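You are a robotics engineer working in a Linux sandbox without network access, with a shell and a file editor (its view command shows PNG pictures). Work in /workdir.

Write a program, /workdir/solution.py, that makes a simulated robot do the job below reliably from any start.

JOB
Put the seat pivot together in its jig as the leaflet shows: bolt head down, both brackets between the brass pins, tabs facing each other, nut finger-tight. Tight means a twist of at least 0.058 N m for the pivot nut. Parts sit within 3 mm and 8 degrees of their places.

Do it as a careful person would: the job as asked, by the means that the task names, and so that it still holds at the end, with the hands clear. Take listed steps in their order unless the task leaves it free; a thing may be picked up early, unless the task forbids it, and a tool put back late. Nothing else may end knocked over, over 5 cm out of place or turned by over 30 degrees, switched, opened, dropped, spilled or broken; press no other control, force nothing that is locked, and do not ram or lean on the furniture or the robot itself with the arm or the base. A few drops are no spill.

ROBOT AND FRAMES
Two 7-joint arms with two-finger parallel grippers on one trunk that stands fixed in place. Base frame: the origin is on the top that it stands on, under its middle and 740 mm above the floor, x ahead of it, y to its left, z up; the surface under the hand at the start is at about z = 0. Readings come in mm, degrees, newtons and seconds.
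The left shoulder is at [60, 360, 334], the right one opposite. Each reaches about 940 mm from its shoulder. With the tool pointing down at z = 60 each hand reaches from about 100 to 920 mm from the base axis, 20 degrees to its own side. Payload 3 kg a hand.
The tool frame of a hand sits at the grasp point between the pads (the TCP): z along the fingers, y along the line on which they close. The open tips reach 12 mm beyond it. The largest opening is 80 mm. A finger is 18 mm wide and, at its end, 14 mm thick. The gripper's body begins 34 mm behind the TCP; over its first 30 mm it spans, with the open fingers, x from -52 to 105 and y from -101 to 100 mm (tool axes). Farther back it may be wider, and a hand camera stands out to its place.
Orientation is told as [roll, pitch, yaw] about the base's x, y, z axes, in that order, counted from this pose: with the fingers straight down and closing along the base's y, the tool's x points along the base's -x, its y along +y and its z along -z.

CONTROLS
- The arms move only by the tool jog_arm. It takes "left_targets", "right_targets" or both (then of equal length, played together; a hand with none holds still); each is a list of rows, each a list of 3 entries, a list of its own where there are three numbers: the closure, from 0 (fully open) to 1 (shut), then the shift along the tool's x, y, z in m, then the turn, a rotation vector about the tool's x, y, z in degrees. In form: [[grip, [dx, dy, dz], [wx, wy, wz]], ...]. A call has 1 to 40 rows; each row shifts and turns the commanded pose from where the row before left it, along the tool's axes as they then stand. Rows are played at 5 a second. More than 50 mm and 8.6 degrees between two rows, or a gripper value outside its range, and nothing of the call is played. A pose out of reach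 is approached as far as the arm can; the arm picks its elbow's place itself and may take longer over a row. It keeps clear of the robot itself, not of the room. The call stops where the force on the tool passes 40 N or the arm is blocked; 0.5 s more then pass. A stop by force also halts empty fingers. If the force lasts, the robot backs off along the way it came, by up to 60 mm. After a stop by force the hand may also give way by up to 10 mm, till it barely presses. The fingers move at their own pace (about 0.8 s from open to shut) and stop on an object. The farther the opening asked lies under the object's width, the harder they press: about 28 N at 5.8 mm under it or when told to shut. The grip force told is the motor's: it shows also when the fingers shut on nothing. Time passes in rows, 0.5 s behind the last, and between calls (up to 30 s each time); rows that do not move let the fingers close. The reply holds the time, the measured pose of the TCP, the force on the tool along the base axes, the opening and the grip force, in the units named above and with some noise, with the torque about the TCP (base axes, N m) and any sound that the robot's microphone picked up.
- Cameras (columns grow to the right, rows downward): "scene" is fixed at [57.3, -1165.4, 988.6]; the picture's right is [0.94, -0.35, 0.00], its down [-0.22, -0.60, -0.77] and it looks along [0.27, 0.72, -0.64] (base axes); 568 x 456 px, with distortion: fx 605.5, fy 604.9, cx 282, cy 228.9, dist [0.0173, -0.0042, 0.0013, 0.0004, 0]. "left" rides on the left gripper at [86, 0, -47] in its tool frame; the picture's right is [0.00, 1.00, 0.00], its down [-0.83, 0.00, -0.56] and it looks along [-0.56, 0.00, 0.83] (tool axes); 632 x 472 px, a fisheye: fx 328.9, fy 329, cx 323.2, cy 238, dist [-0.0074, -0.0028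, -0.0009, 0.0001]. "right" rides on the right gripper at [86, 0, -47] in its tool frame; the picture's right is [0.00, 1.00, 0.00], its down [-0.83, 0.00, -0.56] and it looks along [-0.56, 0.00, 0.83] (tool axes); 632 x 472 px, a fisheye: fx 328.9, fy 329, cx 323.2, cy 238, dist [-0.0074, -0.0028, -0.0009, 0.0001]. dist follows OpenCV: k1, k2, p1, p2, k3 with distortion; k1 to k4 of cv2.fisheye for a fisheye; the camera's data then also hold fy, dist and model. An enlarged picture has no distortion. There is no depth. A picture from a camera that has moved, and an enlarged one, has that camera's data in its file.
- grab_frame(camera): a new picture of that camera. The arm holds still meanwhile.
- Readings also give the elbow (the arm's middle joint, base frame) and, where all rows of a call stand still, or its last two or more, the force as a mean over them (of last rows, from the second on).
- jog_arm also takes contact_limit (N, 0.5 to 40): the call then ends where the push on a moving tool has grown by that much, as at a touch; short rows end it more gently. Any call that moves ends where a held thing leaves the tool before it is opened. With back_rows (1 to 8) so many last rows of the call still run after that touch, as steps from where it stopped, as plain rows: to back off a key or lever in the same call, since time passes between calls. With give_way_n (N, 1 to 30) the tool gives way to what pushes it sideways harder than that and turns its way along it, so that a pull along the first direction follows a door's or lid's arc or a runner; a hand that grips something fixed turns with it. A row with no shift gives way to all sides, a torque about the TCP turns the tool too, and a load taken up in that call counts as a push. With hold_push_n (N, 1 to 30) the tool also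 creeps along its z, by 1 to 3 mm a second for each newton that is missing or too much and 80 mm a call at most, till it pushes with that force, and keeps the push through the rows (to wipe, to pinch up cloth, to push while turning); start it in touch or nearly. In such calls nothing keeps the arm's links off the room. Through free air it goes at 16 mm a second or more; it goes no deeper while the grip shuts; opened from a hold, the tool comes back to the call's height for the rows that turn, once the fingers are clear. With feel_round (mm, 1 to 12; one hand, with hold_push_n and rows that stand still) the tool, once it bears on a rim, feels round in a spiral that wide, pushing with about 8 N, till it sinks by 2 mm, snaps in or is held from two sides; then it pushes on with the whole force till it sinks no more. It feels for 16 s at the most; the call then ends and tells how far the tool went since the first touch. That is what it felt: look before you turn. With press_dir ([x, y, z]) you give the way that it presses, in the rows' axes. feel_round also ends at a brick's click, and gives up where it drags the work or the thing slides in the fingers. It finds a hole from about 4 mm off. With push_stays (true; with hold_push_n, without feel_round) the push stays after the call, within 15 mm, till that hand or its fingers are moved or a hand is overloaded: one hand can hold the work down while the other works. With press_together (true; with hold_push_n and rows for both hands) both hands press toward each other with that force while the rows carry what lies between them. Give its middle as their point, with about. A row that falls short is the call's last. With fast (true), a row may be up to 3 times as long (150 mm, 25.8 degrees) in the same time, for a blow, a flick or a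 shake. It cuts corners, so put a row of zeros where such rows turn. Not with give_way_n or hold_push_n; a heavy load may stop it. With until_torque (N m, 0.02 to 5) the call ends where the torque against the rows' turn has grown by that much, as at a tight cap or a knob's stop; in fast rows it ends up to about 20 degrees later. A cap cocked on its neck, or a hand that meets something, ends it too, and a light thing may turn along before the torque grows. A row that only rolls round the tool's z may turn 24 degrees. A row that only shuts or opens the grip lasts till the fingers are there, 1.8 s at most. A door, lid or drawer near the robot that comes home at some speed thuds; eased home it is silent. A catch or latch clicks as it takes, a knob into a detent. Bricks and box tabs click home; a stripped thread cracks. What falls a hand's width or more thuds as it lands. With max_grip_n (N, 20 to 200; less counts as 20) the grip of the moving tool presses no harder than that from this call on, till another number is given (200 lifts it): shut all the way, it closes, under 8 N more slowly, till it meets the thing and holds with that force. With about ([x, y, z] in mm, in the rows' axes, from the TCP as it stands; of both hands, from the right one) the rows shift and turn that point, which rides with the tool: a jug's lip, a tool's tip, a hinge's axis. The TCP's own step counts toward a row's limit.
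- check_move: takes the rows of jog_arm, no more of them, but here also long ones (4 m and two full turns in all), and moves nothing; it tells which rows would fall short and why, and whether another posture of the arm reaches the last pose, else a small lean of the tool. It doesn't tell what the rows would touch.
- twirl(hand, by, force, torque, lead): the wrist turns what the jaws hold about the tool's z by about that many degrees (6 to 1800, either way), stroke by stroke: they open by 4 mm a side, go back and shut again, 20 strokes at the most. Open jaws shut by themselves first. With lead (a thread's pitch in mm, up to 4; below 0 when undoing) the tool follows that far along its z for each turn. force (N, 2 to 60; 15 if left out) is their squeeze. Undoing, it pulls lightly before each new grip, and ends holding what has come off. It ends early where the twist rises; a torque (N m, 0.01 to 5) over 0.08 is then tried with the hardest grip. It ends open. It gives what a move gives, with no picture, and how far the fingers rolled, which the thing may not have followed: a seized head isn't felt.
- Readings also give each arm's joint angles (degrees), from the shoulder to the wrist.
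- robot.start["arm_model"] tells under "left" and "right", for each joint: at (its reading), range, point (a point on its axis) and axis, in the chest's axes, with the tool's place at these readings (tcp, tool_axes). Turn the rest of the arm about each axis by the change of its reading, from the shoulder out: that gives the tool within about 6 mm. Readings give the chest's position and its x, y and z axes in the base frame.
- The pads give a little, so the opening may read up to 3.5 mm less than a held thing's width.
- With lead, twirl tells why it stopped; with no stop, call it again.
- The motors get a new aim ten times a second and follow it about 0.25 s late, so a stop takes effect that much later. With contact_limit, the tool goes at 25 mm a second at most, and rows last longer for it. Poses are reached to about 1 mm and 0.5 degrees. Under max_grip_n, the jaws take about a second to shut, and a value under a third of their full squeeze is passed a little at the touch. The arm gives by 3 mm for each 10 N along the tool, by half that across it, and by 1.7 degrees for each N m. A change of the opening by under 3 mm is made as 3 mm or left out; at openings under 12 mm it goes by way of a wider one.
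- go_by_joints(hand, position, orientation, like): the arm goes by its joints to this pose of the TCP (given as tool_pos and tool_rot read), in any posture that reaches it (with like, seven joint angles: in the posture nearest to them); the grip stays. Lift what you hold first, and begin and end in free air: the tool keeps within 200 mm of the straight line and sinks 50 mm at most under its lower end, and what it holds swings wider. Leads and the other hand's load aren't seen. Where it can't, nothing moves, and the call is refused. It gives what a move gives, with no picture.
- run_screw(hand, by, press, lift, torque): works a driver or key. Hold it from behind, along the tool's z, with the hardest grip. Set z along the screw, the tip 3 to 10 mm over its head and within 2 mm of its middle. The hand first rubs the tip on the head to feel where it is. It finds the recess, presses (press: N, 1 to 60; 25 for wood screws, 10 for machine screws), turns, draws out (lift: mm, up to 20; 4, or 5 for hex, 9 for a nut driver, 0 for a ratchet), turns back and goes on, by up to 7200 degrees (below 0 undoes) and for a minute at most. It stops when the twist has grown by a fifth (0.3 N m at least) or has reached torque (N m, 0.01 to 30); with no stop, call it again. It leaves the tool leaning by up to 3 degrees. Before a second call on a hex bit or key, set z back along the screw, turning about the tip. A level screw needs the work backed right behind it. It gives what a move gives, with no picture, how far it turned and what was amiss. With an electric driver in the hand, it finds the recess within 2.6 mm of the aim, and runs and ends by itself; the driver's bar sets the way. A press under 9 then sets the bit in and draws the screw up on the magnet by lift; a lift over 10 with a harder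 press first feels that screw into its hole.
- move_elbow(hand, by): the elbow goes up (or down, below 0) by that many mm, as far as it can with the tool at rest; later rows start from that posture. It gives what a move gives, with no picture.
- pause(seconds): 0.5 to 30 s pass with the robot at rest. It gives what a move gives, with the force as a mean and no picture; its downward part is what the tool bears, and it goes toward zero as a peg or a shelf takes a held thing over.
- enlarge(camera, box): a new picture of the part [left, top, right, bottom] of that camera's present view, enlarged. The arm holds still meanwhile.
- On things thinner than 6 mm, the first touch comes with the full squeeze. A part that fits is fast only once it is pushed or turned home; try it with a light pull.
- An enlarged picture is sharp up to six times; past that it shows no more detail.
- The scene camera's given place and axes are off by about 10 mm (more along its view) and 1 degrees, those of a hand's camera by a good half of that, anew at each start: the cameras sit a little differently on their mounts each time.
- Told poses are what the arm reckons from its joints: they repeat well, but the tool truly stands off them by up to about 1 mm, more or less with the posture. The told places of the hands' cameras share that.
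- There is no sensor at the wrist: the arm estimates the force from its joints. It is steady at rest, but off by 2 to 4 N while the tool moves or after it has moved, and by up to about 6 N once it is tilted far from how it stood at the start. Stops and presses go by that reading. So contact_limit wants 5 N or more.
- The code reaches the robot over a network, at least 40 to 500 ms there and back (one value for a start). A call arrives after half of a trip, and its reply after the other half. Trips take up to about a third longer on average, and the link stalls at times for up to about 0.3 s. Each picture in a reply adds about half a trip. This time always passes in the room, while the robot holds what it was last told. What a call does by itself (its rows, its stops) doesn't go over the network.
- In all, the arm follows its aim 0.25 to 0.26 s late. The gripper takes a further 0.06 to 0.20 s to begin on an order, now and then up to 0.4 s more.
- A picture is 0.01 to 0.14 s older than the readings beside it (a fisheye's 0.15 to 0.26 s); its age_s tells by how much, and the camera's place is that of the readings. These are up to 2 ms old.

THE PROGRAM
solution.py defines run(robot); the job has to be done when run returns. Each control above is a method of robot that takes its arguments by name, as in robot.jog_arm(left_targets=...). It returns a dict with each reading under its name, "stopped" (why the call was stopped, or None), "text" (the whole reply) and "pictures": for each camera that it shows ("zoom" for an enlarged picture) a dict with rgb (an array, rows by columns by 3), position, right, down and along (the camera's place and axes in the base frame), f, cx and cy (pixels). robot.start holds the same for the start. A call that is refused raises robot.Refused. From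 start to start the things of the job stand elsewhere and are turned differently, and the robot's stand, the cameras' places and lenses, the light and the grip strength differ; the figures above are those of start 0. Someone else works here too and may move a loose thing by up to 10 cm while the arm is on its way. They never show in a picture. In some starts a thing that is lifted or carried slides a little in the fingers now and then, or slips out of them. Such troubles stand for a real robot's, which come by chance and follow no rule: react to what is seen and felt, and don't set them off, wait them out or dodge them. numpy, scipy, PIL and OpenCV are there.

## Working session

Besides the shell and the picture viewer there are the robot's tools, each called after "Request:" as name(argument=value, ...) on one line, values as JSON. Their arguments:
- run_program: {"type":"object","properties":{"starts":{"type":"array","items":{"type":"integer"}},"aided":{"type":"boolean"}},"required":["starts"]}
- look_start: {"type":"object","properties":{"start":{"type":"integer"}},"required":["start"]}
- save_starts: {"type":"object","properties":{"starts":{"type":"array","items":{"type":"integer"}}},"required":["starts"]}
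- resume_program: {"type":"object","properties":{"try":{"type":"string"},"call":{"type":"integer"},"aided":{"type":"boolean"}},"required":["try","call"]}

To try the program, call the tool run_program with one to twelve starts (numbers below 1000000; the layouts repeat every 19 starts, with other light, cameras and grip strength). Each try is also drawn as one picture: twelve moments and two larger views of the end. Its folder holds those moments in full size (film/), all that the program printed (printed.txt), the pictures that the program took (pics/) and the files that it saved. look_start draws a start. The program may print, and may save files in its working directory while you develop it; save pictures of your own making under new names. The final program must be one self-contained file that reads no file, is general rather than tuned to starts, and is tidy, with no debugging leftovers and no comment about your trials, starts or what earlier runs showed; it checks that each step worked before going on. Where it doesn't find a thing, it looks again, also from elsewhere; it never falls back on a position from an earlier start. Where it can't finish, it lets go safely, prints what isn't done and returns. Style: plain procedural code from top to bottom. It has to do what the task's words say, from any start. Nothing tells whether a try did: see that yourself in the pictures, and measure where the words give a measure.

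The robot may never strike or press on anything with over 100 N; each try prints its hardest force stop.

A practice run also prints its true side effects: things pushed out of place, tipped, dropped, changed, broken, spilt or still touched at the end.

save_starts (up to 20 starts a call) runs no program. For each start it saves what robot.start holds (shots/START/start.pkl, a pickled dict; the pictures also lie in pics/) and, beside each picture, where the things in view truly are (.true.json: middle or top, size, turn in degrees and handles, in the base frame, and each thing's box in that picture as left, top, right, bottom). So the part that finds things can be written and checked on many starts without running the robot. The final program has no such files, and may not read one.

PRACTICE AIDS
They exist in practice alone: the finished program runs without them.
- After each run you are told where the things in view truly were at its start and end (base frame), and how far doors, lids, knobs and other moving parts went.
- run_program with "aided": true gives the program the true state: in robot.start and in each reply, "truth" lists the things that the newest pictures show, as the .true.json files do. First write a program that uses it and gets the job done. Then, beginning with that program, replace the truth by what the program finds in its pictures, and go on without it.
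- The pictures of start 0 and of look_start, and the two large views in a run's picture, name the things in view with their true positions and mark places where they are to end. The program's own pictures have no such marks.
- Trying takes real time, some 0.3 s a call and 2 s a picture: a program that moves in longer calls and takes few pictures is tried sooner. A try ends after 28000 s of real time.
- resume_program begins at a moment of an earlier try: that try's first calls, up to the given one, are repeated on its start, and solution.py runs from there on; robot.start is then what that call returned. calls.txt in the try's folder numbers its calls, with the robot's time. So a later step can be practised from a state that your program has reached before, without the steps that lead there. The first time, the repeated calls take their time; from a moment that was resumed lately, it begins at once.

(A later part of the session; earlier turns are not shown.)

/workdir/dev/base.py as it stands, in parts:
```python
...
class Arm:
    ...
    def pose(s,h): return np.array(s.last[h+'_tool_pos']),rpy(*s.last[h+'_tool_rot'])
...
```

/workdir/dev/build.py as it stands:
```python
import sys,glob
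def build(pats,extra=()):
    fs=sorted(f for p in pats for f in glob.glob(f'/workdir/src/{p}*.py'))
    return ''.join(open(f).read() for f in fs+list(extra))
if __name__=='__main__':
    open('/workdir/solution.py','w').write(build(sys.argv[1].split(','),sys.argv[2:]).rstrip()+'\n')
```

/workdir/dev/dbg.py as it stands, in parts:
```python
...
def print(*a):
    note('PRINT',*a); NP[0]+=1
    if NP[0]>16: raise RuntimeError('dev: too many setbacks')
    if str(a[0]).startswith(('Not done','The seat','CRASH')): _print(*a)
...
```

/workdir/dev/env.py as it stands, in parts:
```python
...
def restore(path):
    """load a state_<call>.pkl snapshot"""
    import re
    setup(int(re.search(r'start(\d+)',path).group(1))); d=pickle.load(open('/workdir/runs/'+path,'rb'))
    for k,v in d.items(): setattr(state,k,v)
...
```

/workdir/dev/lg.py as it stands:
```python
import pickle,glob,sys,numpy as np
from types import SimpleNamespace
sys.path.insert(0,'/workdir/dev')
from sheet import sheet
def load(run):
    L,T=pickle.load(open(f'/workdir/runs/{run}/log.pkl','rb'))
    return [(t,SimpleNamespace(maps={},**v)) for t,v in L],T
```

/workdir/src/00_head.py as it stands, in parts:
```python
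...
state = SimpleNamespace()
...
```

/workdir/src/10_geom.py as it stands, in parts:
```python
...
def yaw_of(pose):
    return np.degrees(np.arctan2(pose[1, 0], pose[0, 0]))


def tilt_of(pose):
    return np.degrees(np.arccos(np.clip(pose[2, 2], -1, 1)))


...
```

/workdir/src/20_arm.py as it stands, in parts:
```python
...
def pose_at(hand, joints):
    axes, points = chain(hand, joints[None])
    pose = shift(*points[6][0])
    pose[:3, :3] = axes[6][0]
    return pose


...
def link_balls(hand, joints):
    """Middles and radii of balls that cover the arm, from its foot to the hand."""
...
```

```bash
cd /workdir && cat src/60_job*
```

```text
# ---------------------------------------------------------------- picking up

def press(hand, goal, step, limit=6.0):
    """Move slowly to goal. Returns whether something was met on the way."""
    return bool(play(hand, rows_through(hand, [goal], step) + still(hand), contact_limit=limit))


def look_before_grasp(hand, thing):
    """Measure the part once more from just above it. Returns the change of its pose."""
    kind, pose = thing.kind, thing.pose
    middle = middle_of(kind, pose)
    if kind in BRACKETS:
        view, slack = close_up(hand, middle, 70), (1.5, 1.5, 0.7, 0.5, 0.5, 1)
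    else:
        view, slack = close_up(hand, middle, 36 if kind == "tube" else 22), (2, 2, 0.3, 0, 0, 3)
    blockers = near_to(obstacles([thing]), np.array([middle, camera_of(view)[:3, 3]]), 50)
    support, thing.pose = match(view, kind, [pose], shift(*middle), 5, slack, blockers)
    note("before grasp", kind, support, middle_of(kind, thing.pose) - middle, view=view, items=[(kind, thing.pose)])
    if support < 0.42:
        forget(thing)
        state.lost_at = middle
        raise Setback("the %s is no longer where it was" % kind)
    return thing.pose @ inverse(pose)


def holding(hand):
    held = state.held[hand]
    return held.width - 5 < state.reading[hand + "_finger_gap"] < held.width + 2.5


def check_grip(hand):
    if not holding(hand):
        raise Setback("the fingers do not hold the %s" % state.held[hand].kind)


def look_at_held(hand):
    """Measure how the part sits between the fingers."""
    check_grip(hand)
    held, tool = state.held[hand], tool_pose(hand)
    kind, pose = held.kind, tool @ held.pose
    pinch = tool @ shift(*held.pinch)
    if kind == "bolt":
        middle, radius = carry(pose, (0, 0, -40)), 62
    else:
        middle, radius = middle_of(kind, pose), {"tube": 36}.get(kind, 70 if kind in BRACKETS else 22)
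    views = [close_up(hand, middle, radius)]
    rolls = (0, 6, -6, 12, -12, 20, -20) if kind in BRACKETS else (0,)
    poses = [pinch @ turn(x=roll) @ turn(y=angle) @ inverse(pinch) @ pose
             for roll in rolls for angle in sorted(range(-12, 13, 2), key=abs)]
    support, pose = match(views[0], kind, poses, facing_plane(views[0], middle), 7,
                          (2, 0.5, 2, 2, 4, 2), about=pinch)
    if kind == "bolt":
        head = carry(pose, (0, 0, 3 - BOLT_LENGTH))
        views.append(close_up(hand, head, 16))
        poses = [pose @ turn(z=yaw) for yaw in range(-30, 30, 3)]
        pose = search(views[1:], kind, poses, 1.5, 0.25, plane=facing_plane(views[1], head), blockers=[])[0][1]
        support, pose = refine(views, kind, pose, (0.5, 0.5, 1, 0.3, 0.3, 3), 0.4, wobble=0)
    elif kind in BRACKETS:
        views.append(close_up(hand, pose[:3, 3], 24))
        support, pose = refine(views, kind, pose, (1, 1, 1, 1, 1, 1), 0.4, wobble=0)
    change = inverse(tool @ held.pose) @ pose
    note("held", kind, support, change[:3, 3], twist_of(change), state.reading[hand + "_finger_gap"], view=views[-1], items=[(kind, pose)])
    if support < 0.35:
        raise Setback("the %s cannot be made out between the fingers" % kind)
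    held.pose = inverse(tool) @ pose


def pick_up(thing, plan):
    """Grasp the part as planned, lift it and see how it is held."""
    kind, hand, poses, width = thing.kind, plan.hand, plan.poses, plan.width
    set_opening(hand, plan.opening)
    travel(hand, *poses)
    play(hand, still(hand))
    grasp = look_before_grasp(hand, thing) @ poses[1]
    glide(hand, backed_off(grasp, 30), length=15)
    for distance, step in ((8, 5), (3, 2.5), (0, 1.5)):
        if press(hand, backed_off(grasp, distance), step) and distance:
            raise Setback("the fingers met something above the %s" % kind)
    note("at grasp", (inverse(grasp) @ tool_pose(hand))[:3, 3])
    tool = tool_pose(hand)
    state.grip[hand] = 1.0
    play(hand, still(hand, 3))
    pose = inverse(tool) @ thing.pose
    points = carry(pose, skin(SOLIDS[kind], 2))
    pinched = points[(np.abs(points - (0, 0, 1)) < (9, width, 11)).all(1)]
    middle = (pinched.min(0) + pinched.max(0)) / 2
    forget(thing)
    state.held[hand] = SimpleNamespace(kind=kind, width=width, pinch=middle * (1, 0, 1),
                                       pose=shift(y=-middle[1]) @ pose, taken_at=tool,
                                       taken_from=thing.pose)
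    check_grip(hand)
    glide(hand, shift(z=45) @ tool, length=9)
    look_at_held(hand)


# ---------------------------------------------------------------- putting in place

FIRM = 30.0
TIGHT = 0.12
PITCH = 1.25


def nearest_alike(kind, seat, pose):
    """Of the poses in which the part sits in its seat, the one that is nearest to pose."""
    if kind in BRACKETS:
        return seat
    period = 60 if kind == "bolt" else 1
    flips = (0, 180) if kind in ("washer", "spacer", "tube") else (0,)
    return min((seat @ turn(z=yaw) @ turn(x=flip) for yaw in range(0, 360, period) for flip in flips),
               key=lambda each: np.linalg.norm(twist_of(inverse(each) @ pose)))


def leaning_to(tip):
    """The motion that takes the upright stack to one whose bolt points to tip."""
    foot = the("jig").pose @ shift(z=POCKET_FLOOR + 3)
    axis = unit(carry(inverse(foot), tip))
    return foot @ turn(*np.degrees(np.cross(UP, axis))) @ inverse(foot)


def carried_by(hand):
    held = state.held[hand]
    return [] if held is None else placed(tool_pose(hand) @ held.pose, SOLIDS[held.kind])


def look_at_jig(hand):
    """Measure the jig as this hand now sees it, and move the fitted parts' poses with it."""
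    jig = the("jig")
    view = close_up(hand, carry(jig.pose, (18, 8, 45)), 85)
    support, pose = refine([view], "jig", jig.pose, (1.5, 1.5, 1, 0, 0, 0.15), 1.2,
                           carried_by(hand) + fitted_solids())
    note("jig", support, pose[:3, 3], yaw_of(pose), view=view, items=[("jig", pose)])
    if support < 0.35:
        raise Setback("the jig cannot be made out")
    if not fitted_solids():
        view = close_up(hand, carry(pose, (0, 0, PLATE_TOP)), 18)
        support, pose = refine([view], "jig", pose, (0.3, 0.3, 0, 0, 0, 0), 0.4, carried_by(hand))
        note("pocket", support, pose[:3, 3], view=view, items=[("jig", pose)])
    change = pose @ inverse(jig.pose)
    for thing in state.things:
        if thing.fitted or thing is jig:
            thing.pose = change @ thing.pose


def look_at_tip(hand):
    """Measure where the fitted bolt's tip is; the bolt may lean in its pocket."""
    upright, blockers = seat_of("bolt"), carried_by(hand) + solids_of("jig")
    stack = fitted_solids()[len(SOLIDS["bolt"]):]
    view = close_up(hand, upright[:3, 3] - 4 * UP, 22)
    lean = leaning_to(bolt_at(view, upright, 12, blockers + stack)[1][:3, 3])
    support, pose = refine([view], "bolt", lean @ upright, (0.5, 0.5, 0.4, 0, 0, 0), 0.4,
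                           blockers + placed(lean, stack))
    note("tip", support, pose[:3, 3] - upright[:3, 3], view=view, items=[("bolt", pose)])
    if support < 0.35:
        raise Setback("the bolt's tip cannot be made out")
    return pose[:3, 3]


def lookout(hand, hover):
    """A pose beside hover from which the held part does not hide where it is to go."""
    held = state.held[hand]
    heights = (PLATE_TOP,) if held.kind == "bolt" else (POCKET_FLOOR + BOLT_LENGTH - 8, PIN_TOP)
    goal = carry(the("jig").pose, [(x, y, z) for x, y in arc((0, 0), 6, 0, 315, 8) for z in heights])
    carried = placed(held.pose, SOLIDS[held.kind]) + fingers(held.width)
    pins = placed(the("jig").pose, SOLIDS["jig"][-2:])
    points = hand_points(hand, 8)
    options = []
    for radius in (0, 8, 16, 26, 38):
        for offset in arc((0, 0), radius, 0, 330, 12):
            tool = shift(*offset) @ hover
            covered = hidden(placed(tool, carried) + pins, carry(tool, CAMERA_PLACE), goal, -1.5)
            options.append((covered.mean() + radius / 400, tool))
    for _, tool in sorted(options, key=lambda option: option[0]):
        if hand_room(points, steps(hover, tool, 8, 8), obstacles()) > 4:
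            return tool
    return hover


def aim_at_seat(hand, hover):
    """From above the jig: the tool's poses for the part to meet the bolt, and to be seated."""
    held = state.held[hand]
    glide(hand, lookout(hand, hover), length=20)
    look_at_held(hand)
    look_at_jig(hand)
    seat = nearest_alike(held.kind, seat_of(held.kind), tool_pose(hand) @ held.pose)
    seated = seat @ inverse(held.pose)
    entry = shift(z=entry_height(held.kind)) @ seated
    if held.kind == "nut":
        entry = leaning_to(look_at_tip(hand)) @ entry
    elif held.kind != "bolt":
        entry = shift(*look_at_tip(hand)[:2] - seat[:2, 3]) @ entry
    return entry, seated


def height_over(hand, pose):
    return tool_pose(hand)[2, 3] - pose[2, 3]


def feel_way_in(hand, entry):
    """Lower the held part to its entry and a little beyond. Returns whether it went in."""
    held = state.held[hand]
    rim_level = (entry @ held.pose)[2, 3]
    for height, step, limit in ((9, 4, 6), (4.5, 2, 6), (1.5, 1.2, 6), (-6, 1.0, 10)):
        if press(hand, shift(z=height) @ entry, step, limit):
            break
    note("went to", height, tool_pose(hand)[:3, 3] - entry[:3, 3], state.reading[hand + "_wrist_force"])
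    if held.kind != "tube":
        look_at_held(hand)
    depth = rim_level - (tool_pose(hand) @ held.pose)[2, 3]
    note("depth", depth)
    if held.kind == "tube" and depth > -1.5 or held.kind == "spacer" and 1.2 < depth < 3:
        # A ring that binds must be pushed on: drawing it back would lift the bolt.
        for limit in (FIRM, FIRM + 8):
            press(hand, shift(z=-14) @ entry, 1.5, limit)
            note("pushed", tool_pose(hand)[:3, 3] - entry[:3, 3], state.reading[hand + "_wrist_force"])
            if height_over(hand, entry) < -4:
                break
        return height_over(hand, entry) < -1.5
    return depth > 2.5


def let_go(hand):
    held = state.held[hand]
    set_opening(hand, held.width + 8)
    state.held[hand] = None


def slide_home(hand, hover, drop):
    """Bring the held part into its pocket or onto the bolt, and down to where it is let go."""
    kind = state.held[hand].kind
    limit = FIRM if kind == "tube" else 10
    for offset in [(0, 0), (0, 0)] + list(arc((0, 0), 0.6, 0, 300, 6)):
        entry, seated = aim_at_seat(hand, hover)
        glide(hand, shift(z=HOVER - 4) @ entry)
        if feel_way_in(hand, shift(*offset) @ entry):
            if height_over(hand, seated) > drop + 4:
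                press(hand, shift(z=drop + 3) @ seated, 4, limit)
            press(hand, shift(z=drop or -1.5) @ seated, 1.0, limit)
            note("seated", drop, tool_pose(hand)[:3, 3] - seated[:3, 3], state.reading[hand + "_wrist_force"])
            check_grip(hand)
            return entry
        print("The %s did not go in; aiming anew" % kind)
        glide(hand, shift(z=HOVER) @ entry, length=6)
    raise Setback("the %s does not go in" % kind)


def screw_on(hand, hover):
    """Set the held nut on the bolt's tip and turn it until it is tight."""
    entry, seated = aim_at_seat(hand, hover)
    glide(hand, shift(z=HOVER - 4) @ entry)
    press(hand, shift(z=4) @ entry, 2)
    press(hand, entry @ shift(z=4), 0.8)
    note("nut at", tool_pose(hand)[:3, 3] - entry[:3, 3], state.reading[hand + "_wrist_force"])
    check_grip(hand)
    state.tight = False
    for _ in range(6):
        reply = command("twirl", hand=hand, by=900, force=15, torque=TIGHT, lead=PITCH)
        note("twirl", reply["stopped"], reply["fingers rolled"], reply["strokes"], tool_pose(hand)[:3, 3] - seated[:3, 3], twist_of(inverse(entry) @ tool_pose(hand)))
        reached = "torque asked for" in (reply["stopped"] or "")
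        state.tight = reached and abs(reply["fingers rolled"]) < 30
        if state.tight or height_over(hand, seated) < -3:
            break
    return entry


def height_on_bolt(view, thing):
    """Find a fitted part along the bolt. Returns the support and its height above its seat."""
    kind, seat = thing.kind, thing.pose
    others = solids_of("jig") + [solid for other in state.things if other.fitted
                                 and other is not thing for solid in placed(other.pose, SOLIDS[other.kind])]
    if kind == "bolt":
        support, pose = bolt_at(view, seat, 3, others)
        height = np.linalg.norm((pose - seat)[:3, 3])
    else:
        top = POCKET_FLOOR + BOLT_LENGTH - seat[2, 3]
        turns = [turn(z=yaw) for yaw in range(0, 60, 10)] if kind == "nut" else [turn()]
        if kind in BRACKETS:
            turns = [turn(z=35) @ turn(y=droop) @ turn(z=-35) for droop in (0, 3, 6, 9)]
        poses = [shift(z=z) @ seat @ each for z in np.arange(0, top, 1.5) for each in turns]
        cell = cell_for(view, seat[:3, 3])
        guesses = search([view], kind, poses, 2, cell, 4, seat, others)
        fits = []
        for guess in [seat] + [pose for _, pose in guesses]:
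            guess = shift(*(seat - guess)[:2, 3] / 2) @ guess
            fits.append(refine([view], kind, guess, (0.5, 0.5, 1.5, 1.5, 1.5, 2), 1.2, others))
        support, pose = max(fits, key=lambda fit: fit[0] - 0.002 * fit[1][2, 3])
        height = pose[2, 3] - seat[2, 3]
    note("on bolt", kind, support, height, (pose - seat)[:2, 3], tilt_of(pose), view=view, items=[(kind, pose)])
    return support, height


def check_seated(hand, thing):
    """Look at the part just let go, from elsewhere if need be. Returns how high it sits."""
    middle = middle_of(thing.kind, thing.pose)
    radius = 70 if thing.kind in BRACKETS else 24 + HEIGHT.get(thing.kind, 0) / 2
    for yaws in (None, (0, 40, -40), (-80, -120, 80, 120)):
        try:
            if yaws:
                go_to_look([hand], middle, 220, 35, yaws, state.things)
            look_at_jig(hand)
            for lift in (0, 45) if thing.pose[2, 3] < 70 else (0,):
                support, height = height_on_bolt(close_up(hand, middle + lift * UP, radius), thing)
                if support > 0.38:
                    return height
        except Setback as setback:
            print("Could not look at the stack:", setback)
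    forget(thing)
    state.lost_at = middle
    raise Setback("the %s is not in its place" % thing.kind)


def press_down(hand, thing):
    """Push the top part of the stack home, with a fingertip on each side of the bolt.

    Returns how high above its seat it then is.
    """
    top = thing.pose[2, 3] + HEIGHT[thing.kind] / 2
    points, ways = hand_skin(12, 3), []
    for yaw in range(0, 360, 30):
        home = pointing_down((*thing.pose[:2, 3], top + 12), yaw)
        if hand_room(points, [shift(z=2) @ home], solids_of("jig", "leaflet")) > 2:
            ways.append((0, [shift(z=PIN_TOP + 55 - top) @ home, home]))
    poses = easiest(hand, ways)[1]
    if poses is None:
        raise Setback("the %s cannot be pressed down" % thing.kind)
    travel(hand, *poses)
    set_opening(hand, 12)
    before = the("jig").pose
    look_at_jig(hand)
    home = the("jig").pose @ inverse(before) @ poses[1]
    for limit in (FIRM, FIRM + 8):
        if height_over(hand, home) > 8:
            press(hand, shift(z=5) @ home, 3, limit)
        press(hand, shift(z=-14) @ home, 1.2, limit)
        height = height_over(hand, home)
        note("pressed", tool_pose(hand)[:3, 3] - home[:3, 3], state.reading[hand + "_wrist_force"], state.reading[hand + "_finger_gap"])
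        if height < 2.2:
            break
    glide(hand, poses[0], length=12)
    return height


def put_in_place(hand):
    """Carry the held part to the jig, set it on its seat and see that it is there."""
    held = state.held[hand]
    kind = held.kind
    seats = [seat_of(kind) @ turn(z=yaw) for yaw in range(0, 360, 60)] if kind == "bolt" else None
    poses = easiest(hand, ways_to_put(kind, inverse(held.pose), held.width, 0, seats))[1]
    if poses is None:
        raise Setback("the %s cannot be put in place as it is held" % kind)
    drop = poses[1][2, 3] - poses[0][2, 3] + entry_height(kind) + HOVER
    travel(hand, *poses)
    entry = screw_on(hand, poses[0]) if kind == "nut" else slide_home(hand, poses[0], drop)
    let_go(hand)
    thing = add_thing(kind, seat_of(kind))
    thing.fitted, thing.hand = True, hand
    glide(hand, shift(z=(entry - tool_pose(hand))[2, 3] + HOVER + 10) @ tool_pose(hand), length=12)


def make_sure(thing):
    """See that the part last put in place sits on its seat, and help it there if not."""
    kind, hand = thing.kind, thing.hand
    if kind == "tube":
        press_down(hand, thing)
    height = check_seated(hand, thing)
    if height > 3 and kind != "nut" and thing.pose[2, 3] > 50 and kind != "bolt":
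        press_down(hand, thing)


# ---------------------------------------------------------------- the job

TIME_LIMIT = 2000.0


def withdraw(hand):
    """Raise a hand that stands close to things."""
    tool = tool_pose(hand)
    if hand_room(hand_points(hand, 10), [tool], obstacles() + TABLE, 60) < 30:
        play(hand, rows_through(hand, [backed_off(tool, 45)], 8) + still(hand), contact_limit=15)


def set_down(hand):
    """Set the held part down in a free place."""
    held = state.held[hand]
    withdraw(hand)
    poses = easiest(hand, ways_to_set_down(hand))[1]
    if poses is None:
        raise Setback("there is no place to set the %s down" % held.kind)
    travel(hand, *poses)
    if not press(hand, shift(z=6) @ poses[1], 4):
        press(hand, poses[1], 1.2)
    check_grip(hand)
    add_thing(held.kind, tool_pose(hand) @ held.pose)
    let_go(hand)
    withdraw(hand)


def set_aside(thing):
    """Move a part that lies awkwardly to the open table."""
    plan = plan_grasp(thing, for_jig=False)
    if plan is None:
        forget(thing)
        state.duds.append(middle_of(thing.kind, thing.pose)[:2])
        raise Setback("there is no way to grasp the %s" % thing.kind)
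    print("Moving the %s to a better place" % thing.kind)
    pick_up(thing, plan)
    set_down(plan.hand)


def clear_the_jig():
    """Move the small parts away that the growing stack would hem in."""
    for thing in list(state.things):
        if (thing.kind in SMALL and np.linalg.norm((thing.pose - the("jig").pose)[:2, 3]) < 260
                and hemmed_in_later(thing)):
            seen = inspect(thing.kind, thing.pose)
            if seen is not None:
                set_aside(seen)


def recover():
    """After a setback: empty the hands, and look for a part that has gone astray."""
    for hand in HANDS:
        held = state.held[hand]
        if held is not None:
            play(hand, still(hand, 4))
            if holding(hand):
                set_down(hand)
            else:
                state.lost_at = middle_of(held.kind, tool_pose(hand) @ held.pose)
                let_go(hand)
        withdraw(hand)
    if state.lost_at is not None:
        place, state.lost_at = state.lost_at, None
        look_around(place)


def persist(what, action, *arguments):
    """Carry out an action, in several attempts if need be."""
    for attempt in range(7):
        if state.reading["clock"] > TIME_LIMIT:
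            break
        try:
            if attempt:
                recover()
            return action(*arguments)
        except Setback as setback:
            print("Setback with %s: %s" % (what, setback))
    raise GiveUp("gave up on %s" % what)


def fit(step):
    """Fetch the part of this step and put it in place."""
    if steps_done() == step:
        thing = locate(ORDER[step])
        plan = plan_grasp(thing, for_jig=True)
        if plan is None:
            set_aside(thing)
            raise Setback("it had to be moved first")
        pick_up(thing, plan)
        put_in_place(plan.hand)
    make_sure([thing for thing in state.things if thing.fitted][-1])


def finish():
    """Leave the hands empty and clear of the work."""
    for hand in HANDS:
        for action in (set_down, let_go, withdraw, park):
            try:
                if state.held[hand] is not None or action in (withdraw, park):
                    action(hand)
            except (Setback, GiveUp) as setback:
                print("While clearing the %s hand: %s" % (hand, setback))


def get_bearings():
    """Survey the table, find how the cameras sit, and note where everything is."""
    wide, closer = survey()
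    note_fixtures(wide, closer)
    for hand in HANDS:
        calibrate(hand)
    jig = the("jig").pose
    note_fixtures(wide, closer)
    the("jig").pose = jig
    note_parts(closer)


def run(robot):
    begin(robot)
    try:
        persist("finding the jig", get_bearings)
        persist("clearing the jig", clear_the_jig)
        for step, kind in enumerate(ORDER):
            persist("the " + kind, fit, step)
        print("The seat pivot is assembled and its nut is tight." if state.tight
              else "Not done: the nut is not tight.")
    except GiveUp as reason:
        print("Not done (%s). Still to be fitted: %s." % (reason, ", ".join(ORDER[steps_done():])))
    finish()
```

```bash
cd /workdir && cat dev/env.py dev/dbg.py dev/n.sh; ls runs | grep 027; cat drops.json
```

```text
import sys,pickle,time,os
sys.path.insert(0,'/workdir/dev')
from build import build
from lg import *
exec(compile(build(os.environ.get('PARTS','0,1,2,3,4,5,6').split(',')),'<src>','exec'))
np.set_printoptions(precision=1,suppress=True,linewidth=170)
def setup(i):
    begin(SimpleNamespace(start=pickle.load(open(f'/workdir/shots/{i%19}/start.pkl','rb'))))
def survey_log(i): setup(i); return load('%s_start%d'%('006' if i<10 else '007',i))
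def draw(view,items,blockers=(),gamma=0.7):
    im=(255*(view.rgb/255.)**gamma).astype(np.uint8).copy()
    for j,(kind,pose) in enumerate(items):
        e=shown_edges(view,kind,pose,list(blockers))
        for u in pixels_of(view,carry(pose,e[:,:3])): cv2.circle(im,(int(u[0]*16),int(u[1]*16)),16,[(0,255,0),(255,0,255),(255,255,0),(0,255,255)][j%4],-1,cv2.LINE_AA,4)
    return im
def truths(T,name): return [t for t in T if name in t['name']]
def cal_log(run):
    setup(int(run.split('start')[1])); L,T=load(run); m,th=pickle.load(open(f'/workdir/runs/{run}/state.pkl','rb'))
    state.mount=m; state.things=[SimpleNamespace(kind=k,pose=p,fitted=False) for k,p in th if k in SOLIDS]; return L,T
def bright(v,g=0.7): return (255*(v.rgb/255.)**g).astype(np.uint8)
def rough_log(i):
    """survey log with the mounts roughly fitted to the true boards"""
    L,T=survey_log(i); f=f'/workdir/dev/cache/rough{i}.pkl'
    if not os.path.exists(f):
        W=[v for t,v in L if t=='wide']; th=[]
        for h,kind,V in(('left','board',W[:2]),('right','rest',W[2:])):
            t=truths(T,{'rest':'bracket rest'}.get(kind,kind))[0]; p=shift(*t['centre'][:2])@turn(z=t['yaw'])
            q=max([refine([v],kind,search([v],kind,[p],30,2)[0][1],ON_TABLE,3) for v in V],key=lambda r:r[0])[1]
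            state.mount[h]=shift(*V[0].told[:3,:3].T@(p[:3,3]-q[:3,3])); refine(V,kind,p,(.3,.3,0,0,0,.3),4,mount_play=1,rounds=20); th.append((kind,p))
        th+=[('leaflet',find_fixture(W[1:3],"leaflet",270,range(-120,-60,2),0,4)[1]),('jig',find_fixture(W[1:3],'jig',0,range(-100,-80,2),14,3)[1])]
        os.makedirs('/workdir/dev/cache',exist_ok=True); pickle.dump((state.mount,th),open(f,'wb'))
    state.mount,th=pickle.load(open(f,'rb')); state.things=[SimpleNamespace(kind=k,pose=p,fitted=False) for k,p in th]; return L,T
def note(*a): print(*a)
def zooms(L):
    S=[v for t,v in L if t=='survey']
    for j,v in enumerate(S): v.target=np.array([(210,480)[j%2],v.told[1,3],0])
    return S
def restore(path):
    """load a state_<call>.pkl snapshot"""
    import re
    setup(int(re.search(r'start(\d+)',path).group(1))); d=pickle.load(open('/workdir/runs/'+path,'rb'))
    for k,v in d.items(): setattr(state,k,v)
def noted(path):
    """load an annotated view n/NNN.pkl -> view, items"""
    import re
    setup(int(re.search(r'start(\d+)',path).group(1))); v,items,m,th,a=pickle.load(open('/workdir/runs/'+path,'rb'))
    state.mount=m; state.things=[SimpleNamespace(**t) for t in th]; return SimpleNamespace(maps={},**v),items


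import pickle,time,os,traceback,sys
SEEN=set(); LOG=[]; CALLS=[0]; T0=time.time()
np.set_printoptions(precision=2,suppress=True,linewidth=170)
def _fmt(a): return '%.2f'%a if isinstance(a,float) else str(a)
def _draw(view,items):
    im=(255*(view.rgb/255.)**.7).astype(np.uint8).copy()
    for j,(kind,pose) in enumerate(items):
        e=shown_edges(view,kind,pose,[])
        for u in pixels_of(view,carry(pose,e[:,:3])): cv2.circle(im,(int(u[0]*16),int(u[1]*16)),14,[(0,255,0),(255,0,255)][j%2],-1,cv2.LINE_AA,4)
    return im
def note(*a,view=None,items=()):
    tag=''
    if view is not None:
        os.makedirs('n',exist_ok=True); n=len(LOG); LOG.append(1); tag='[%d]'%n
        cv2.imwrite('n/%03d.jpg'%n,_draw(view,items)[...,::-1])
        pickle.dump(({k:x for k,x in vars(view).items() if k!='maps'},items,dict(state.mount),[vars(t) for t in state.things],a),open('n/%03d.pkl'%n,'wb'))
    open('notes.txt','a').write(' '.join(['c%d %.0fs'%(CALLS[0],state.reading['clock']),tag]+[_fmt(x) for x in a])+'\n')
_print=print
NP=[0]
def print(*a):
    note('PRINT',*a); NP[0]+=1
    if NP[0]>16: raise RuntimeError('dev: too many setbacks')
    if str(a[0]).startswith(('Not done','The seat','CRASH')): _print(*a)
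_command=command
def command(name,**a):
    r=_command(name,**a); CALLS[0]+=1
    for t in r.get('truth') or []:
        k=(t['name'],tuple(np.round(t.get('centre',[0])).astype(int)),round(t.get('tilt',0)/5)*5)
        if k not in SEEN: SEEN.add(k); open('truth.txt','a').write('c%d %s %s yaw %.0f tilt %.0f\n'%(CALLS[0],t['name'],[int(x) for x in k[1]],t.get('yaw',0),t.get('tilt',0)))
    if r.get('stopped') and name!='twirl' and 'contact_limit' not in a: note('STOPPED',name,r['stopped'][:90],joints_of('left'),joints_of('right'),a.get('like',''))
    return r
def _snap(tag):
    pickle.dump({k:v for k,v in vars(state).items() if k not in('robot','reading')}|{'start':state.robot.start,'reading':{k:v for k,v in state.reading.items() if k!='pictures'}},open('state_%d.pkl'%CALLS[0],'wb')); note('=====',tag,'cpu %.0f real %.0f'%(time.process_time(),time.time()-T0))
_fit=fit
def fit(step): _snap('fit '+ORDER[step]); return _fit(step)
_clear=clear_the_jig
def clear_the_jig(): _snap('clear'); return _clear()
_put_in_place=put_in_place
def put_in_place(hand): _snap('put '+hand); return _put_in_place(hand)
_run=run
def resume(robot):
    """dev: go on from the snapshot named in /workdir/resume.txt"""
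    f=open('/workdir/resume.txt').read().strip(); d=pickle.load(open('/workdir/runs/'+f,'rb')); CALLS[0]=int(f.split('_')[-1][:-4])
    st=pickle.load(open('/workdir/shots/%d/start.pkl'%(int(f.split('start')[1].split('/')[0])%19),'rb'))
    class R:
        def __getattr__(s,k): return d.get('start',st) if k=='start' else getattr(robot,k)
    state.lost_at=None; state.bumps=0; state.duds=[]; state.tight=False
    for k,v in d.items(): setattr(state,k,v)
    state.robot=R(); state.reading=robot.start if 'left_tool_pos' in robot.start else state.reading
    if os.path.exists('/workdir/exp.py'): return exec(open('/workdir/exp.py').read(),globals())
    for h in HANDS:
        if state.held[h] is not None:
            try: put_in_place(h); make_sure([t for t in state.things if t.fitted][-1])
            except Setback as e: print(e); recover()
    if not steps_done(): persist('clearing',clear_the_jig)
    for step in range(steps_done(),9): persist(ORDER[step],fit,step)
    finish()
def run(robot):
    try: resume(robot) if robot.start['clock']>1 else _run(robot)
    except Exception: note(traceback.format_exc()[-900:]); _print('CRASH')
    note('END cpu %.0f real %.0f'%(time.process_time(),time.time()-T0))
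import re,json
DROPS=json.load(open('/workdir/drops.json')).get(re.search(r'start(\d+)',os.getcwd()).group(1),[])
_by_joints=by_joints
def by_joints(hand,joints):
    r=_by_joints(hand,joints)
    if r and state.held[hand] is not None and steps_done() in DROPS and tool_pose(hand)[2,3]>100:
        DROPS.remove(steps_done()); way=tool_pose(hand)[:3,:3].T@unit((the('jig').pose-tool_pose(hand))[:3,3]*(1,1,0))*0.02
        state.grip[hand]=1-(state.held[hand].width+14)/80; note('FORCED DROP',state.held[hand].kind,tool_pose(hand)[:3,3])
        play(hand,[[state.grip[hand],way.tolist(),[0,0,0]]]*3); raise Setback('forced drop')
    return r
#!/bin/bash
# notes of the last (or named) run, without traceback noise
d=$(ls -d /workdir/runs/${1:-*} | tail -1); grep -v '^  \|^$' $d/notes.txt | cut -c1-${3:-200} | tail -${2:-60}
027_start1
027_start10
027_start19
027_start22
027_start24
027_start6
027_start8
027_start9
{"19":[0,3,8],"22":[0,1,5,8],"24":[0,2,7,8]}
```

```bash
cd /workdir && cat src/15_shapes*
```

```text
# ---------------------------------------------------------------- shapes of the things
#
# Each kind of thing has SOLIDS, to keep clear of, and EDGES, to be found in pictures.
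# A row of edges holds a point, the tangent there, the normals of the two faces that
# meet there, and 1 if it shows only as the outline of a round face.

UP = np.array([0.0, 0.0, 1.0])


def edge_rows(points, tangents, first, second, smooth=0.0):
    parts = np.broadcast_arrays(points, unit(np.asarray(tangents, float)), first, second)
    return np.c_[np.hstack(parts), np.full(len(points), smooth)]


def moved_edges(pose, edges):
    turned = (edges[:, 3:12].reshape(-1, 3) @ pose[:3, :3].T).reshape(-1, 9)
    return np.c_[carry(pose, edges[:, :3]), turned, edges[:, 12]]


def arc(middle, radius, start, end, count):
    angles = np.radians(np.linspace(start, end, count))
    return np.asarray(middle) + radius * np.c_[np.cos(angles), np.sin(angles)]


def rim(corners, height, spacing, face=UP):
    """Edges along a level line of corners that has the material on its left."""
    corners = np.c_[np.asarray(corners, float), np.full(len(corners), height)]
    along = np.r_[0, np.cumsum(np.linalg.norm(np.diff(corners, axis=0), axis=1))]
    count = max(2, round(along[-1] / spacing))
    marks = (np.arange(count) + 0.5) * along[-1] / count
    points = np.stack([np.interp(marks, along, column) for column in corners.T], 1)
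    tangents = unit(np.diff(corners, axis=0))[np.searchsorted(along, marks) - 1]
    return edge_rows(points, tangents, np.cross(tangents, UP), face)


def slab(corners, bottom, top, spacing):
    return np.vstack([rim(corners, top, spacing), rim(corners, bottom, spacing, -UP)])


def rectangle(x0, y0, x1, y1):
    return [(x0, y0), (x1, y0), (x1, y1), (x0, y1), (x0, y0)]


def lathe(profile, spacing, x=0.0, y=0.0):
    """Edges of a round thing. The (radius, height) profile has the material on its left."""
    profile = np.array(profile, float)
    runs = np.diff(profile, axis=0)
    normals = unit(np.c_[runs[:, 1], -runs[:, 0]])

    def swept(pair, degrees):
        return np.c_[pair[0] * np.cos(np.radians(degrees)), pair[0] * np.sin(np.radians(degrees)),
                     np.full(len(degrees), pair[1])]

    rows = []
    for i in range(1, len(runs)):
        round_ = np.linspace(0, 360, max(10, round(6.28 * profile[i, 0] / spacing)), False)
        rows.append(edge_rows(swept(profile[i], round_), swept((1, 0), round_ + 90),
                              swept(normals[i - 1], round_), swept(normals[i], round_)))
    round_ = np.arange(0, 360, 6.0)
    for start, run, normal in zip(profile, runs, normals):
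        if run[1] > 3.5:
            count = int(np.clip(run[1] / spacing, 2, 20))
            for part in (np.arange(count) + 0.5) / count:
                rows.append(edge_rows(swept(start + part * run, round_), swept(run, round_),
                                      swept(normal, round_ - 3), swept(normal, round_ + 3), 1))
    return moved_edges(shift(x, y), np.vstack(rows))


def ring(radius, height, bevel, mouth):
    """Edges of a ring with a countersunk bore, about its middle."""
    half, sink = height / 2, mouth - 4.3
    upper = [(radius, half - bevel), (radius - bevel, half), (mouth, half),
             (4.3, half - sink)]
    lower = [(r, -z) for r, z in upper[::-1]]
    return lathe([(4.3, 0)] + lower + upper + [(4.3, 0)], 1.3)


def hexagon(radius):
    return arc((0, 0), radius, 0, 360, 7)


def hex_corners(radius, bottom, top):
    """The upright edges of a hexagon."""
    heights = np.linspace(bottom, top, 5)[1:-1]
    return np.vstack([edge_rows(np.c_[np.tile(arc((0, 0), radius, a, a, 1), (3, 1)), heights], UP,
                                turn(z=a - 30)[:3, 0], turn(z=a + 30)[:3, 0])
                      for a in range(0, 360, 60)])


# The brackets: a strip that runs from the pivot hole along x, bends round to the left and
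# ends in a tab. The origin is in the middle of the hole.
STRIP, THICK, LEG, BEND, SWEEP, SECOND_LEG = 10.5, 3.9, 42.0, 24.1, 130.0, 37.3
TAB_SLOPE, TAB_LENGTH = 60.0, 22.2
BEND_END = LEG + np.radians(SWEEP) * BEND


def on_strip(length):
    """The pose on a bracket's middle line this far from the hole, with x along the line."""
    angle = np.clip(np.degrees((length - LEG) / BEND), 0, SWEEP)
    return shift(min(length, LEG), BEND) @ turn(z=angle) @ shift(max(0, length - BEND_END), -BEND)


def tab_frame(tab_way):
    """The pose at the root of a tab that points up (1) or down (-1), with x along the tab."""
    return on_strip(BEND_END + SECOND_LEG) @ turn(y=-tab_way * TAB_SLOPE)


def bracket(tab_way):
    """Edges and solids of a bracket."""
    line = [on_strip(s) for s in np.r_[np.linspace(LEG, BEND_END, 40), BEND_END + SECOND_LEG]]
    outline = np.vstack([[carry(pose, (0, STRIP, 0))[:2] for pose in line[::-1]],
                         arc((0, 0), STRIP, 90, 270, 20),
                         [carry(pose, (0, -STRIP, 0))[:2] for pose in line]])
    tab_outline = np.vstack([[(2, -STRIP)], arc((TAB_LENGTH, 0), STRIP, -90, 90, 20), [(2, STRIP)]])
    tab, half = tab_frame(tab_way), THICK / 2
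    edges = np.vstack([
        slab(outline, -half, half, 2.5), slab(arc((0, 0), 4.22, 360, 0, 40), -half, half, 1.2),
        moved_edges(tab, slab(tab_outline, -half, half, 2.5)),
        moved_edges(tab, slab(arc((TAB_LENGTH, 0), 4.25, 360, 0, 40), -half, half, 2.5))])
    solids = [block((-STRIP, -STRIP, -half), (LEG + STRIP, STRIP, half), STRIP),
              block((0, -STRIP, -half), (SECOND_LEG, STRIP, half), 0, on_strip(BEND_END)),
              block((0, -STRIP, -half), (TAB_LENGTH, STRIP, half), 0, tab)]
    solids += placed(tab, [post(TAB_LENGTH, 0, STRIP, -half, half)])
    solids += [block((-STRIP, -STRIP, -half), (STRIP, STRIP, half), STRIP, on_strip(s))
               for s in np.linspace(LEG, BEND_END, 7)[1:]]
    return edges, solids


# The jig's origin is on the table under the pocket, with x towards the pins.
PLATE_TOP, POCKET_FLOOR, PIN_TOP, BOLT_LENGTH = 15.8, 10.4, 112.0, 100.3
PINS = [(36.0, -15.3), (36.0, 15.3)]
SHEET = shift(y=-96.6, z=5.6) @ turn(x=60)
RIBS = [(-75.0, -26.0), (-20.0, -26.0)]
CUP = (-75.0, 20.0)
PEGS = [(x + along, y, top) for x, y in ((43.7, -27.5), (92.2, -11.7), (70.0, 33.4))
        for along, top in ((0, 42), (-130, 20))]

EDGES, SOLIDS = {}, {}
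EDGES["lower bracket"], SOLIDS["lower bracket"] = bracket(1)
EDGES["upper bracket"], SOLIDS["upper bracket"] = bracket(-1)
EDGES["strip"] = EDGES["lower bracket"][EDGES["lower bracket"][:, 11] > 0.99]

RADIUS = {"washer": 12.0, "spacer": 8.9, "tube": 11.0, "nut": 8.5}
HEIGHT = {"washer": 4.5, "spacer": 11.0, "tube": 48.0, "nut": 9.0,
          "lower bracket": 4.4, "upper bracket": 4.2}
for name, bevel, mouth in (("washer", 0.4, 5.0), ("spacer", 0.5, 5.1), ("tube", 0.4, 5.3)):
    EDGES[name] = ring(RADIUS[name], HEIGHT[name], bevel, mouth)
    SOLIDS[name] = [post(0, 0, RADIUS[name], -HEIGHT[name] / 2, HEIGHT[name] / 2)]

EDGES["nut"] = np.vstack([
    lathe([(4.1, 0), (4.1, -3.9), (4.65, -4.5), (8.5, -4.5), (8.5, -3.4), (6.5, -2.2)], 1.3),
    lathe([(7.5, 3.8), (6.3, 4.5), (4.65, 4.5), (4.1, 3.9), (4.1, 0)], 1.3),
    rim(hexagon(7.5), 4.2, 1.3), rim(hexagon(7.5), -2.3, 1.3, -UP), hex_corners(7.5, -2.5, 3.9)])
SOLIDS["nut"] = [post(0, 0, 8.5, -4.5, -3), post(0, 0, 7, -3, 4.5)]

# The bolt's origin is in the middle of its tip, and its head lies towards -z.
EDGES["bolt"] = np.vstack([
    lathe([(4, -95), (4, -24), (4, -1.1), (3.15, 0), (0, 0)], 1.2),
    slab(hexagon(7.5), 0.3 - BOLT_LENGTH, -95, 1.3), hex_corners(7.5, -BOLT_LENGTH, -95)])
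EDGES["bolt"] = EDGES["bolt"][np.abs(EDGES["bolt"][:, 2] + 24) > 0.01]
SOLIDS["bolt"] = [post(0, 0, 4, -95, 0), post(0, 0, 7, -BOLT_LENGTH, -95)]

EDGES["jig"] = np.vstack(
    [rim(rectangle(-24, -24, 82, 66), PLATE_TOP, 4), rim(hexagon(7.7)[::-1], PLATE_TOP, 1.5),
     rim(rectangle(-59.7, -49.7, 109.7, 79.7), 9.8, 10)]
    + [rim(arc((x, y), 5.3, 0, 360, 30), 12, 3) for x in (-49, 99) for y in (-39, 69)]
    + [lathe([(3.9, 30), (3.9, 102)], 6, x, y) for x, y in PINS])
SOLIDS["jig"] = ([block((-60, -50, 0), (110, 80, 10)), block((-24, -24, 10), (82, 66, PLATE_TOP))]
                 + [post(x, y, 5.3, 10, 13) for x in (-49, 99) for y in (-39, 69)]
                 + [post(x, y, 4, PLATE_TOP, PIN_TOP) for x, y in PINS])

EDGES["board"] = np.vstack(
    [slab(rectangle(-110, -55, 110, 55), 0, 8, 6), rim(arc(CUP, 16, 0, 360, 40), 30, 3),
     rim(arc(CUP, 8.25, 360, 0, 40), 30, 3)]
    + [rim(rectangle(x - 5, y - 18, x + 5, y + 18), 16, 5) for x, y in RIBS])
SOLIDS["board"] = ([block((-110, -55, 0), (110, 55, 8)), post(*CUP, 16, 8, 30)]
                   + [block((x - 5, y - 18, 8), (x + 5, y + 18, 16)) for x, y in RIBS])

EDGES["rest"] = np.vstack([slab(rectangle(-122.5, -47.5, 122.5, 47.5), 0, 8, 6),
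                           moved_edges(shift(-103, -27.5, 22), EDGES["strip"][::3])]
                          + [lathe([(6, 12), (6, top), (0, top)], 3, x, y) for x, y, top in PEGS[::2]])
SOLIDS["rest"] = ([block((-122.5, -47.5, 0), (122.5, 47.5, 8))]
                  + [post(x, y, 6, 8, top) for x, y, top in PEGS])

EDGES["leaflet"] = moved_edges(SHEET, rim([(-210, 200), (-210, 0), (210, 0), (210, 200)], 0, 6))
SOLIDS["leaflet"] = [block((-211, 0, -60), (211, 298, 0), pose=SHEET),
                     block((-211, -97, 0), (211, 0, 6)),
                     block((-211, -50, 0), (211, 100, 86)), block((-211, 0, 0), (211, 100, 173))]
```

```bash
cd /workdir && grep -n "STOPPED\|PRINT\|=====" runs/027_start1/notes.txt | cut -c1-330 | head -40; cat > dev/t.py <<'E'
exec(open('/workdir/dev/env.py').read())
import glob
print(sorted(glob.glob('/workdir/runs/027_start1/state_*')))
restore('027_start1/'+sorted(os.path.basename(f) for f in glob.glob('/workdir/runs/027_start1/state_*'))[2])
for j in ([-23,5,26,105,-17,80,30],[6.8,17.1,26.4,102.5,-5.5,79.5,30]):
    j=np.array(j,float); p=pose_at('right',j); print(p[:3,3], tilt_of(p), link_balls('right',j[None])[0][0][[7,8,12,13,14,15]])
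for t in state.things: print(t.kind,t.pose[:3,3],yaw_of(t.pose))
E
python3 dev/t.py
```

```text
5:c69 91s  ===== clear cpu 70 real 334
6:c69 91s  ===== fit bolt cpu 70 real 337
12:c86 144s  ===== put left cpu 72 real 381
22:c104 161s  ===== fit lower bracket cpu 74 real 411
31:c109 170s  PRINT Trying another view: the left hand did not get there: None
53:c147 254s  ===== put left cpu 113 real 538
63:c167 281s  ===== fit washer cpu 118 real 602
69:c181 308s  ===== put left cpu 128 real 655
79:c198 328s  ===== fit spacer cpu 131 real 696
80:c206 344s  STOPPED go_by_joints stopped (right hand): the arm was blocked (hand on something outside); the commanded pose  [-62.9 -24.9  -1.7 124.9  -0.7  80.2 -19.6] [-24.8   4.6  26.2 107.8 -18.   78.3  29.9] [-16.257387232751334, 11.268722099357856, 29.605006377910083, 103.04690920482392, -21.516168538408653, 78.1569673675
81:c206 344s  PRINT Trying another view: the right arm was stopped: stopped (right hand): the arm was blocked (hand on something outside); the commanded pose is now the measured one
83:c208 346s  STOPPED go_by_joints stopped (right hand): the arm was blocked (hand on something outside); the commanded pose  [-62.9 -24.9  -1.7 125.1  -0.7  80.1 -19.5] [-23.    5.4  27.  104.8 -16.6  80.3  31. ] [10.716180529068474, 26.592254881664335, 33.912130425673965, 93.5389375969076, -10.13608406570823, 73.20545256428294
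84:c208 346s  PRINT Trying another view: the right arm was stopped: stopped (right hand): the arm was blocked (hand on something outside); the commanded pose is now the measured one
85:c209 347s  STOPPED go_by_joints stopped (right hand): the arm was blocked (hand on something outside); the commanded pose  [-62.9 -24.9  -1.7 125.   -0.7  80.1 -19.5] [-22.9   5.4  27.  104.7 -16.5  80.7  30.8] [-22.96165430160977, 4.955110008999569, 27.06136991683994, 102.41677317057668, -16.268307618845803, 82.9781985753992
86:c209 347s  PRINT Trying another view: the right arm was stopped: stopped (right hand): the arm was blocked (hand on something outside); the commanded pose is now the measured one
87:c210 348s  STOPPED go_by_joints stopped (right hand): the arm was blocked; the commanded pose is now the measured one [-62.9 -24.9  -1.7 125.   -0.7  80.1 -19.5] [-22.9   5.1  27.  104.8 -16.4  81.1  30.7] [-22.86053161749414, 4.962149275911992, 27.060926938843835, 102.30863438537344, -16.177346108015282, 83.38167777742844, 3
88:c210 348s  PRINT Trying another view: the right arm was stopped: stopped (right hand): the arm was blocked; the commanded pose is now the measured one
89:c210 348s  PRINT Could not look at a spacer: no place to look from
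95:c226 371s  ===== put left cpu 135 real 738
105:c245 393s  ===== fit tube cpu 137 real 763
111:c259 412s  ===== put left cpu 140 real 780
123:c285 458s  ===== fit spacer cpu 143 real 837
124:c291 471s  STOPPED go_by_joints stopped (right hand): the arm was blocked (hand on something outside); the commanded pose  [-62.9 -25.   -1.7 125.1  -0.7  80.  -19.4] [-23.8   4.6  25.1 107.6 -17.6  78.4  29.9] [-16.257387232751334, 11.218722099357855, 29.605006377910083, 103.04690920482392, -21.466168538408656, 78.156967367
125:c291 471s  PRINT Trying another view: the right arm was stopped: stopped (right hand): the arm was blocked (hand on something outside); the commanded pose is now the measured one
127:c293 473s  STOPPED go_by_joints stopped (right hand): the arm was blocked (hand on something outside); the commanded pose  [-62.9 -25.1  -1.8 125.2  -0.7  79.9 -19.3] [-22.1   5.4  25.9 104.6 -16.3  80.2  30.6] [11.170725983613934, 26.637709427118878, 33.412130425673965, 93.40257396054396, -9.999720429344594, 73.296361655192
128:c293 473s  PRINT Trying another view: the right arm was stopped: stopped (right hand): the arm was blocked (hand on something outside); the commanded pose is now the measured one
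130:c295 475s  STOPPED go_by_joints stopped (right hand): the arm was blocked (hand on something outside); the commanded pose  [-62.9 -25.1  -1.8 125.2  -0.7  79.9 -19.3] [-21.8   5.   25.8 102.1 -16.   83.   30.1] [12.983837747078141, 21.57393789741507, 30.501341210741753, 100.8056607796311, -3.67018905631466, 60.24001994545203
131:c295 475s  PRINT Trying another view: the right arm was stopped: stopped (right hand): the arm was blocked (hand on something outside); the commanded pose is now the measured one
132:c296 476s  STOPPED go_by_joints stopped (right hand): the arm was blocked; the commanded pose is now the measured one [-62.8 -25.1  -1.8 125.2  -0.7  79.9 -19.3] [-21.8   5.   25.8 101.9 -15.9  83.6  30. ] [-21.72775878320663, 4.768503211740903, 25.863701115084922, 99.48112470717439, -15.804519795998422, 85.74755469604435, 2
133:c296 476s  PRINT Trying another view: the right arm was stopped: stopped (right hand): the arm was blocked; the commanded pose is now the measured one
134:c296 476s  PRINT Could not look at a spacer: no place to look from
135:c297 477s  STOPPED go_by_joints stopped (right hand): the arm was blocked (hand on something outside); the commanded pose  [-62.8 -25.1  -1.8 125.2  -0.7  79.9 -19.3] [-21.8   4.7  25.7 102.1 -15.8  83.6  29.9] [-21.72531351429074, 4.782641996480072, 25.86380176850657, 99.26469443813411, -15.718039877834924, 86.3532115256672
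136:c297 477s  PRINT Trying another view: the right arm was stopped: stopped (right hand): the arm was blocked (hand on something outside); the commanded pose is now the measured one
139:c309 496s  PRINT Could not look at a spacer: no place to look from
142:c317 505s  PRINT Looking for the spacer again
145:c338 558s  STOPPED go_by_joints stopped (right hand): the force on the tool passed its limit at 50 N (the readings are fro [-63.2 -25.   -1.4 124.9  -0.5  80.1 -19.5] [  6.8  17.1  26.4 102.5  -5.5  79.5  30. ] [21.980893921223824, 29.924690833403435, 32.49309608576999, 94.54801838548474, -5.288495978180915, 73.6245066106040
146:c338 558s  PRINT Trying another view: the right arm was stopped: stopped (right hand): the force on the tool passed its limit at 50 N (the readings are from after the stop); the commanded pose is now the measured one
169:c358 611s  ===== put right cpu 247 real 1169
179:c378 635s  ===== fit washer cpu 249 real 1216
185:c392 655s  ===== put right cpu 254 real 1236
['/workdir/runs/027_start1/state_104.pkl', '/workdir/runs/027_start1/state_147.pkl', '/workdir/runs/027_start1/state_167.pkl', '/workdir/runs/027_start1/state_181.pkl', '/workdir/runs/027_start1/state_198.pkl', '/workdir/runs/027_start1/state_226.pkl', '/workdir/runs/027_start1/state_245.pkl', '/workdir/runs/027_start1/state_259.pkl', '/workdir/runs/027_start1/state_285.pkl', '/workdir/runs/027_start1/state_358.pkl', '/workdir/runs/027_start1/state_378.pkl', '/workdir/runs/027_start1/state_392.pkl', '/workdir/runs/027_start1/state_409.pkl', '/workdir/runs/027_start1/state_430.pkl', '/workdir/runs/027_start1/state_455.pkl', '/workdir/runs/027_start1/state_476.pkl', '/workdir/runs/027_start1/state_69.pkl', '/workdir/runs/027_start1/state_86.pkl']
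[ 614.1 -388.8  379.1] 162.94873904624632 [[ 170.  -416.2  640.4]
 [ 164.9 -316.4  644.2]
 [ 547.6 -287.   577.7]
 [ 556.4 -344.6  592. ]
 [ 646.  -328.7  600.9]
 [ 636.4 -346.8  534. ]]
[543.5 -69.5 284.9] 162.62567055820065 [[ 244.5 -346.2  607.8]
 [ 191.7 -262.3  620.8]
 [ 496.3  -41.8  511.2]
 [ 530.5  -91.1  508.4]
 [ 605.6  -38.9  506.3]
 [ 586.8  -48.1  439.5]]
leaflet [ 486.4 -267.     0. ] -91.90762549885152
jig [ 269.9 -130.7   -0.2] -90.22957695735417
board [294.4 109.5   0. ] -115.94006906671535
rest [ 215.7 -400.     0. ] -107.27477035202101
upper bracket [ 197.  -610.9    9.5] 48.80374804968724
tube [ 143.2 -134.4   23.7] 1.1719290714179358
spacer [241.1 309.7   5.3] 0.06006241773758185
spacer [184.9 -79.6   5.3] -0.5901911602321884
washer [278.6 138.7  18.4] -0.011543586384331821
nut [ 185.6 -136.9    4.5] 9.378227115074104
washer [302.7 188.1  18.3] -0.004352907093142523
bolt [ 269.9 -130.7  110.5] -90.22957695735417
lower bracket [ 269.9 -130.7   17.8] -90.22957695735417
```

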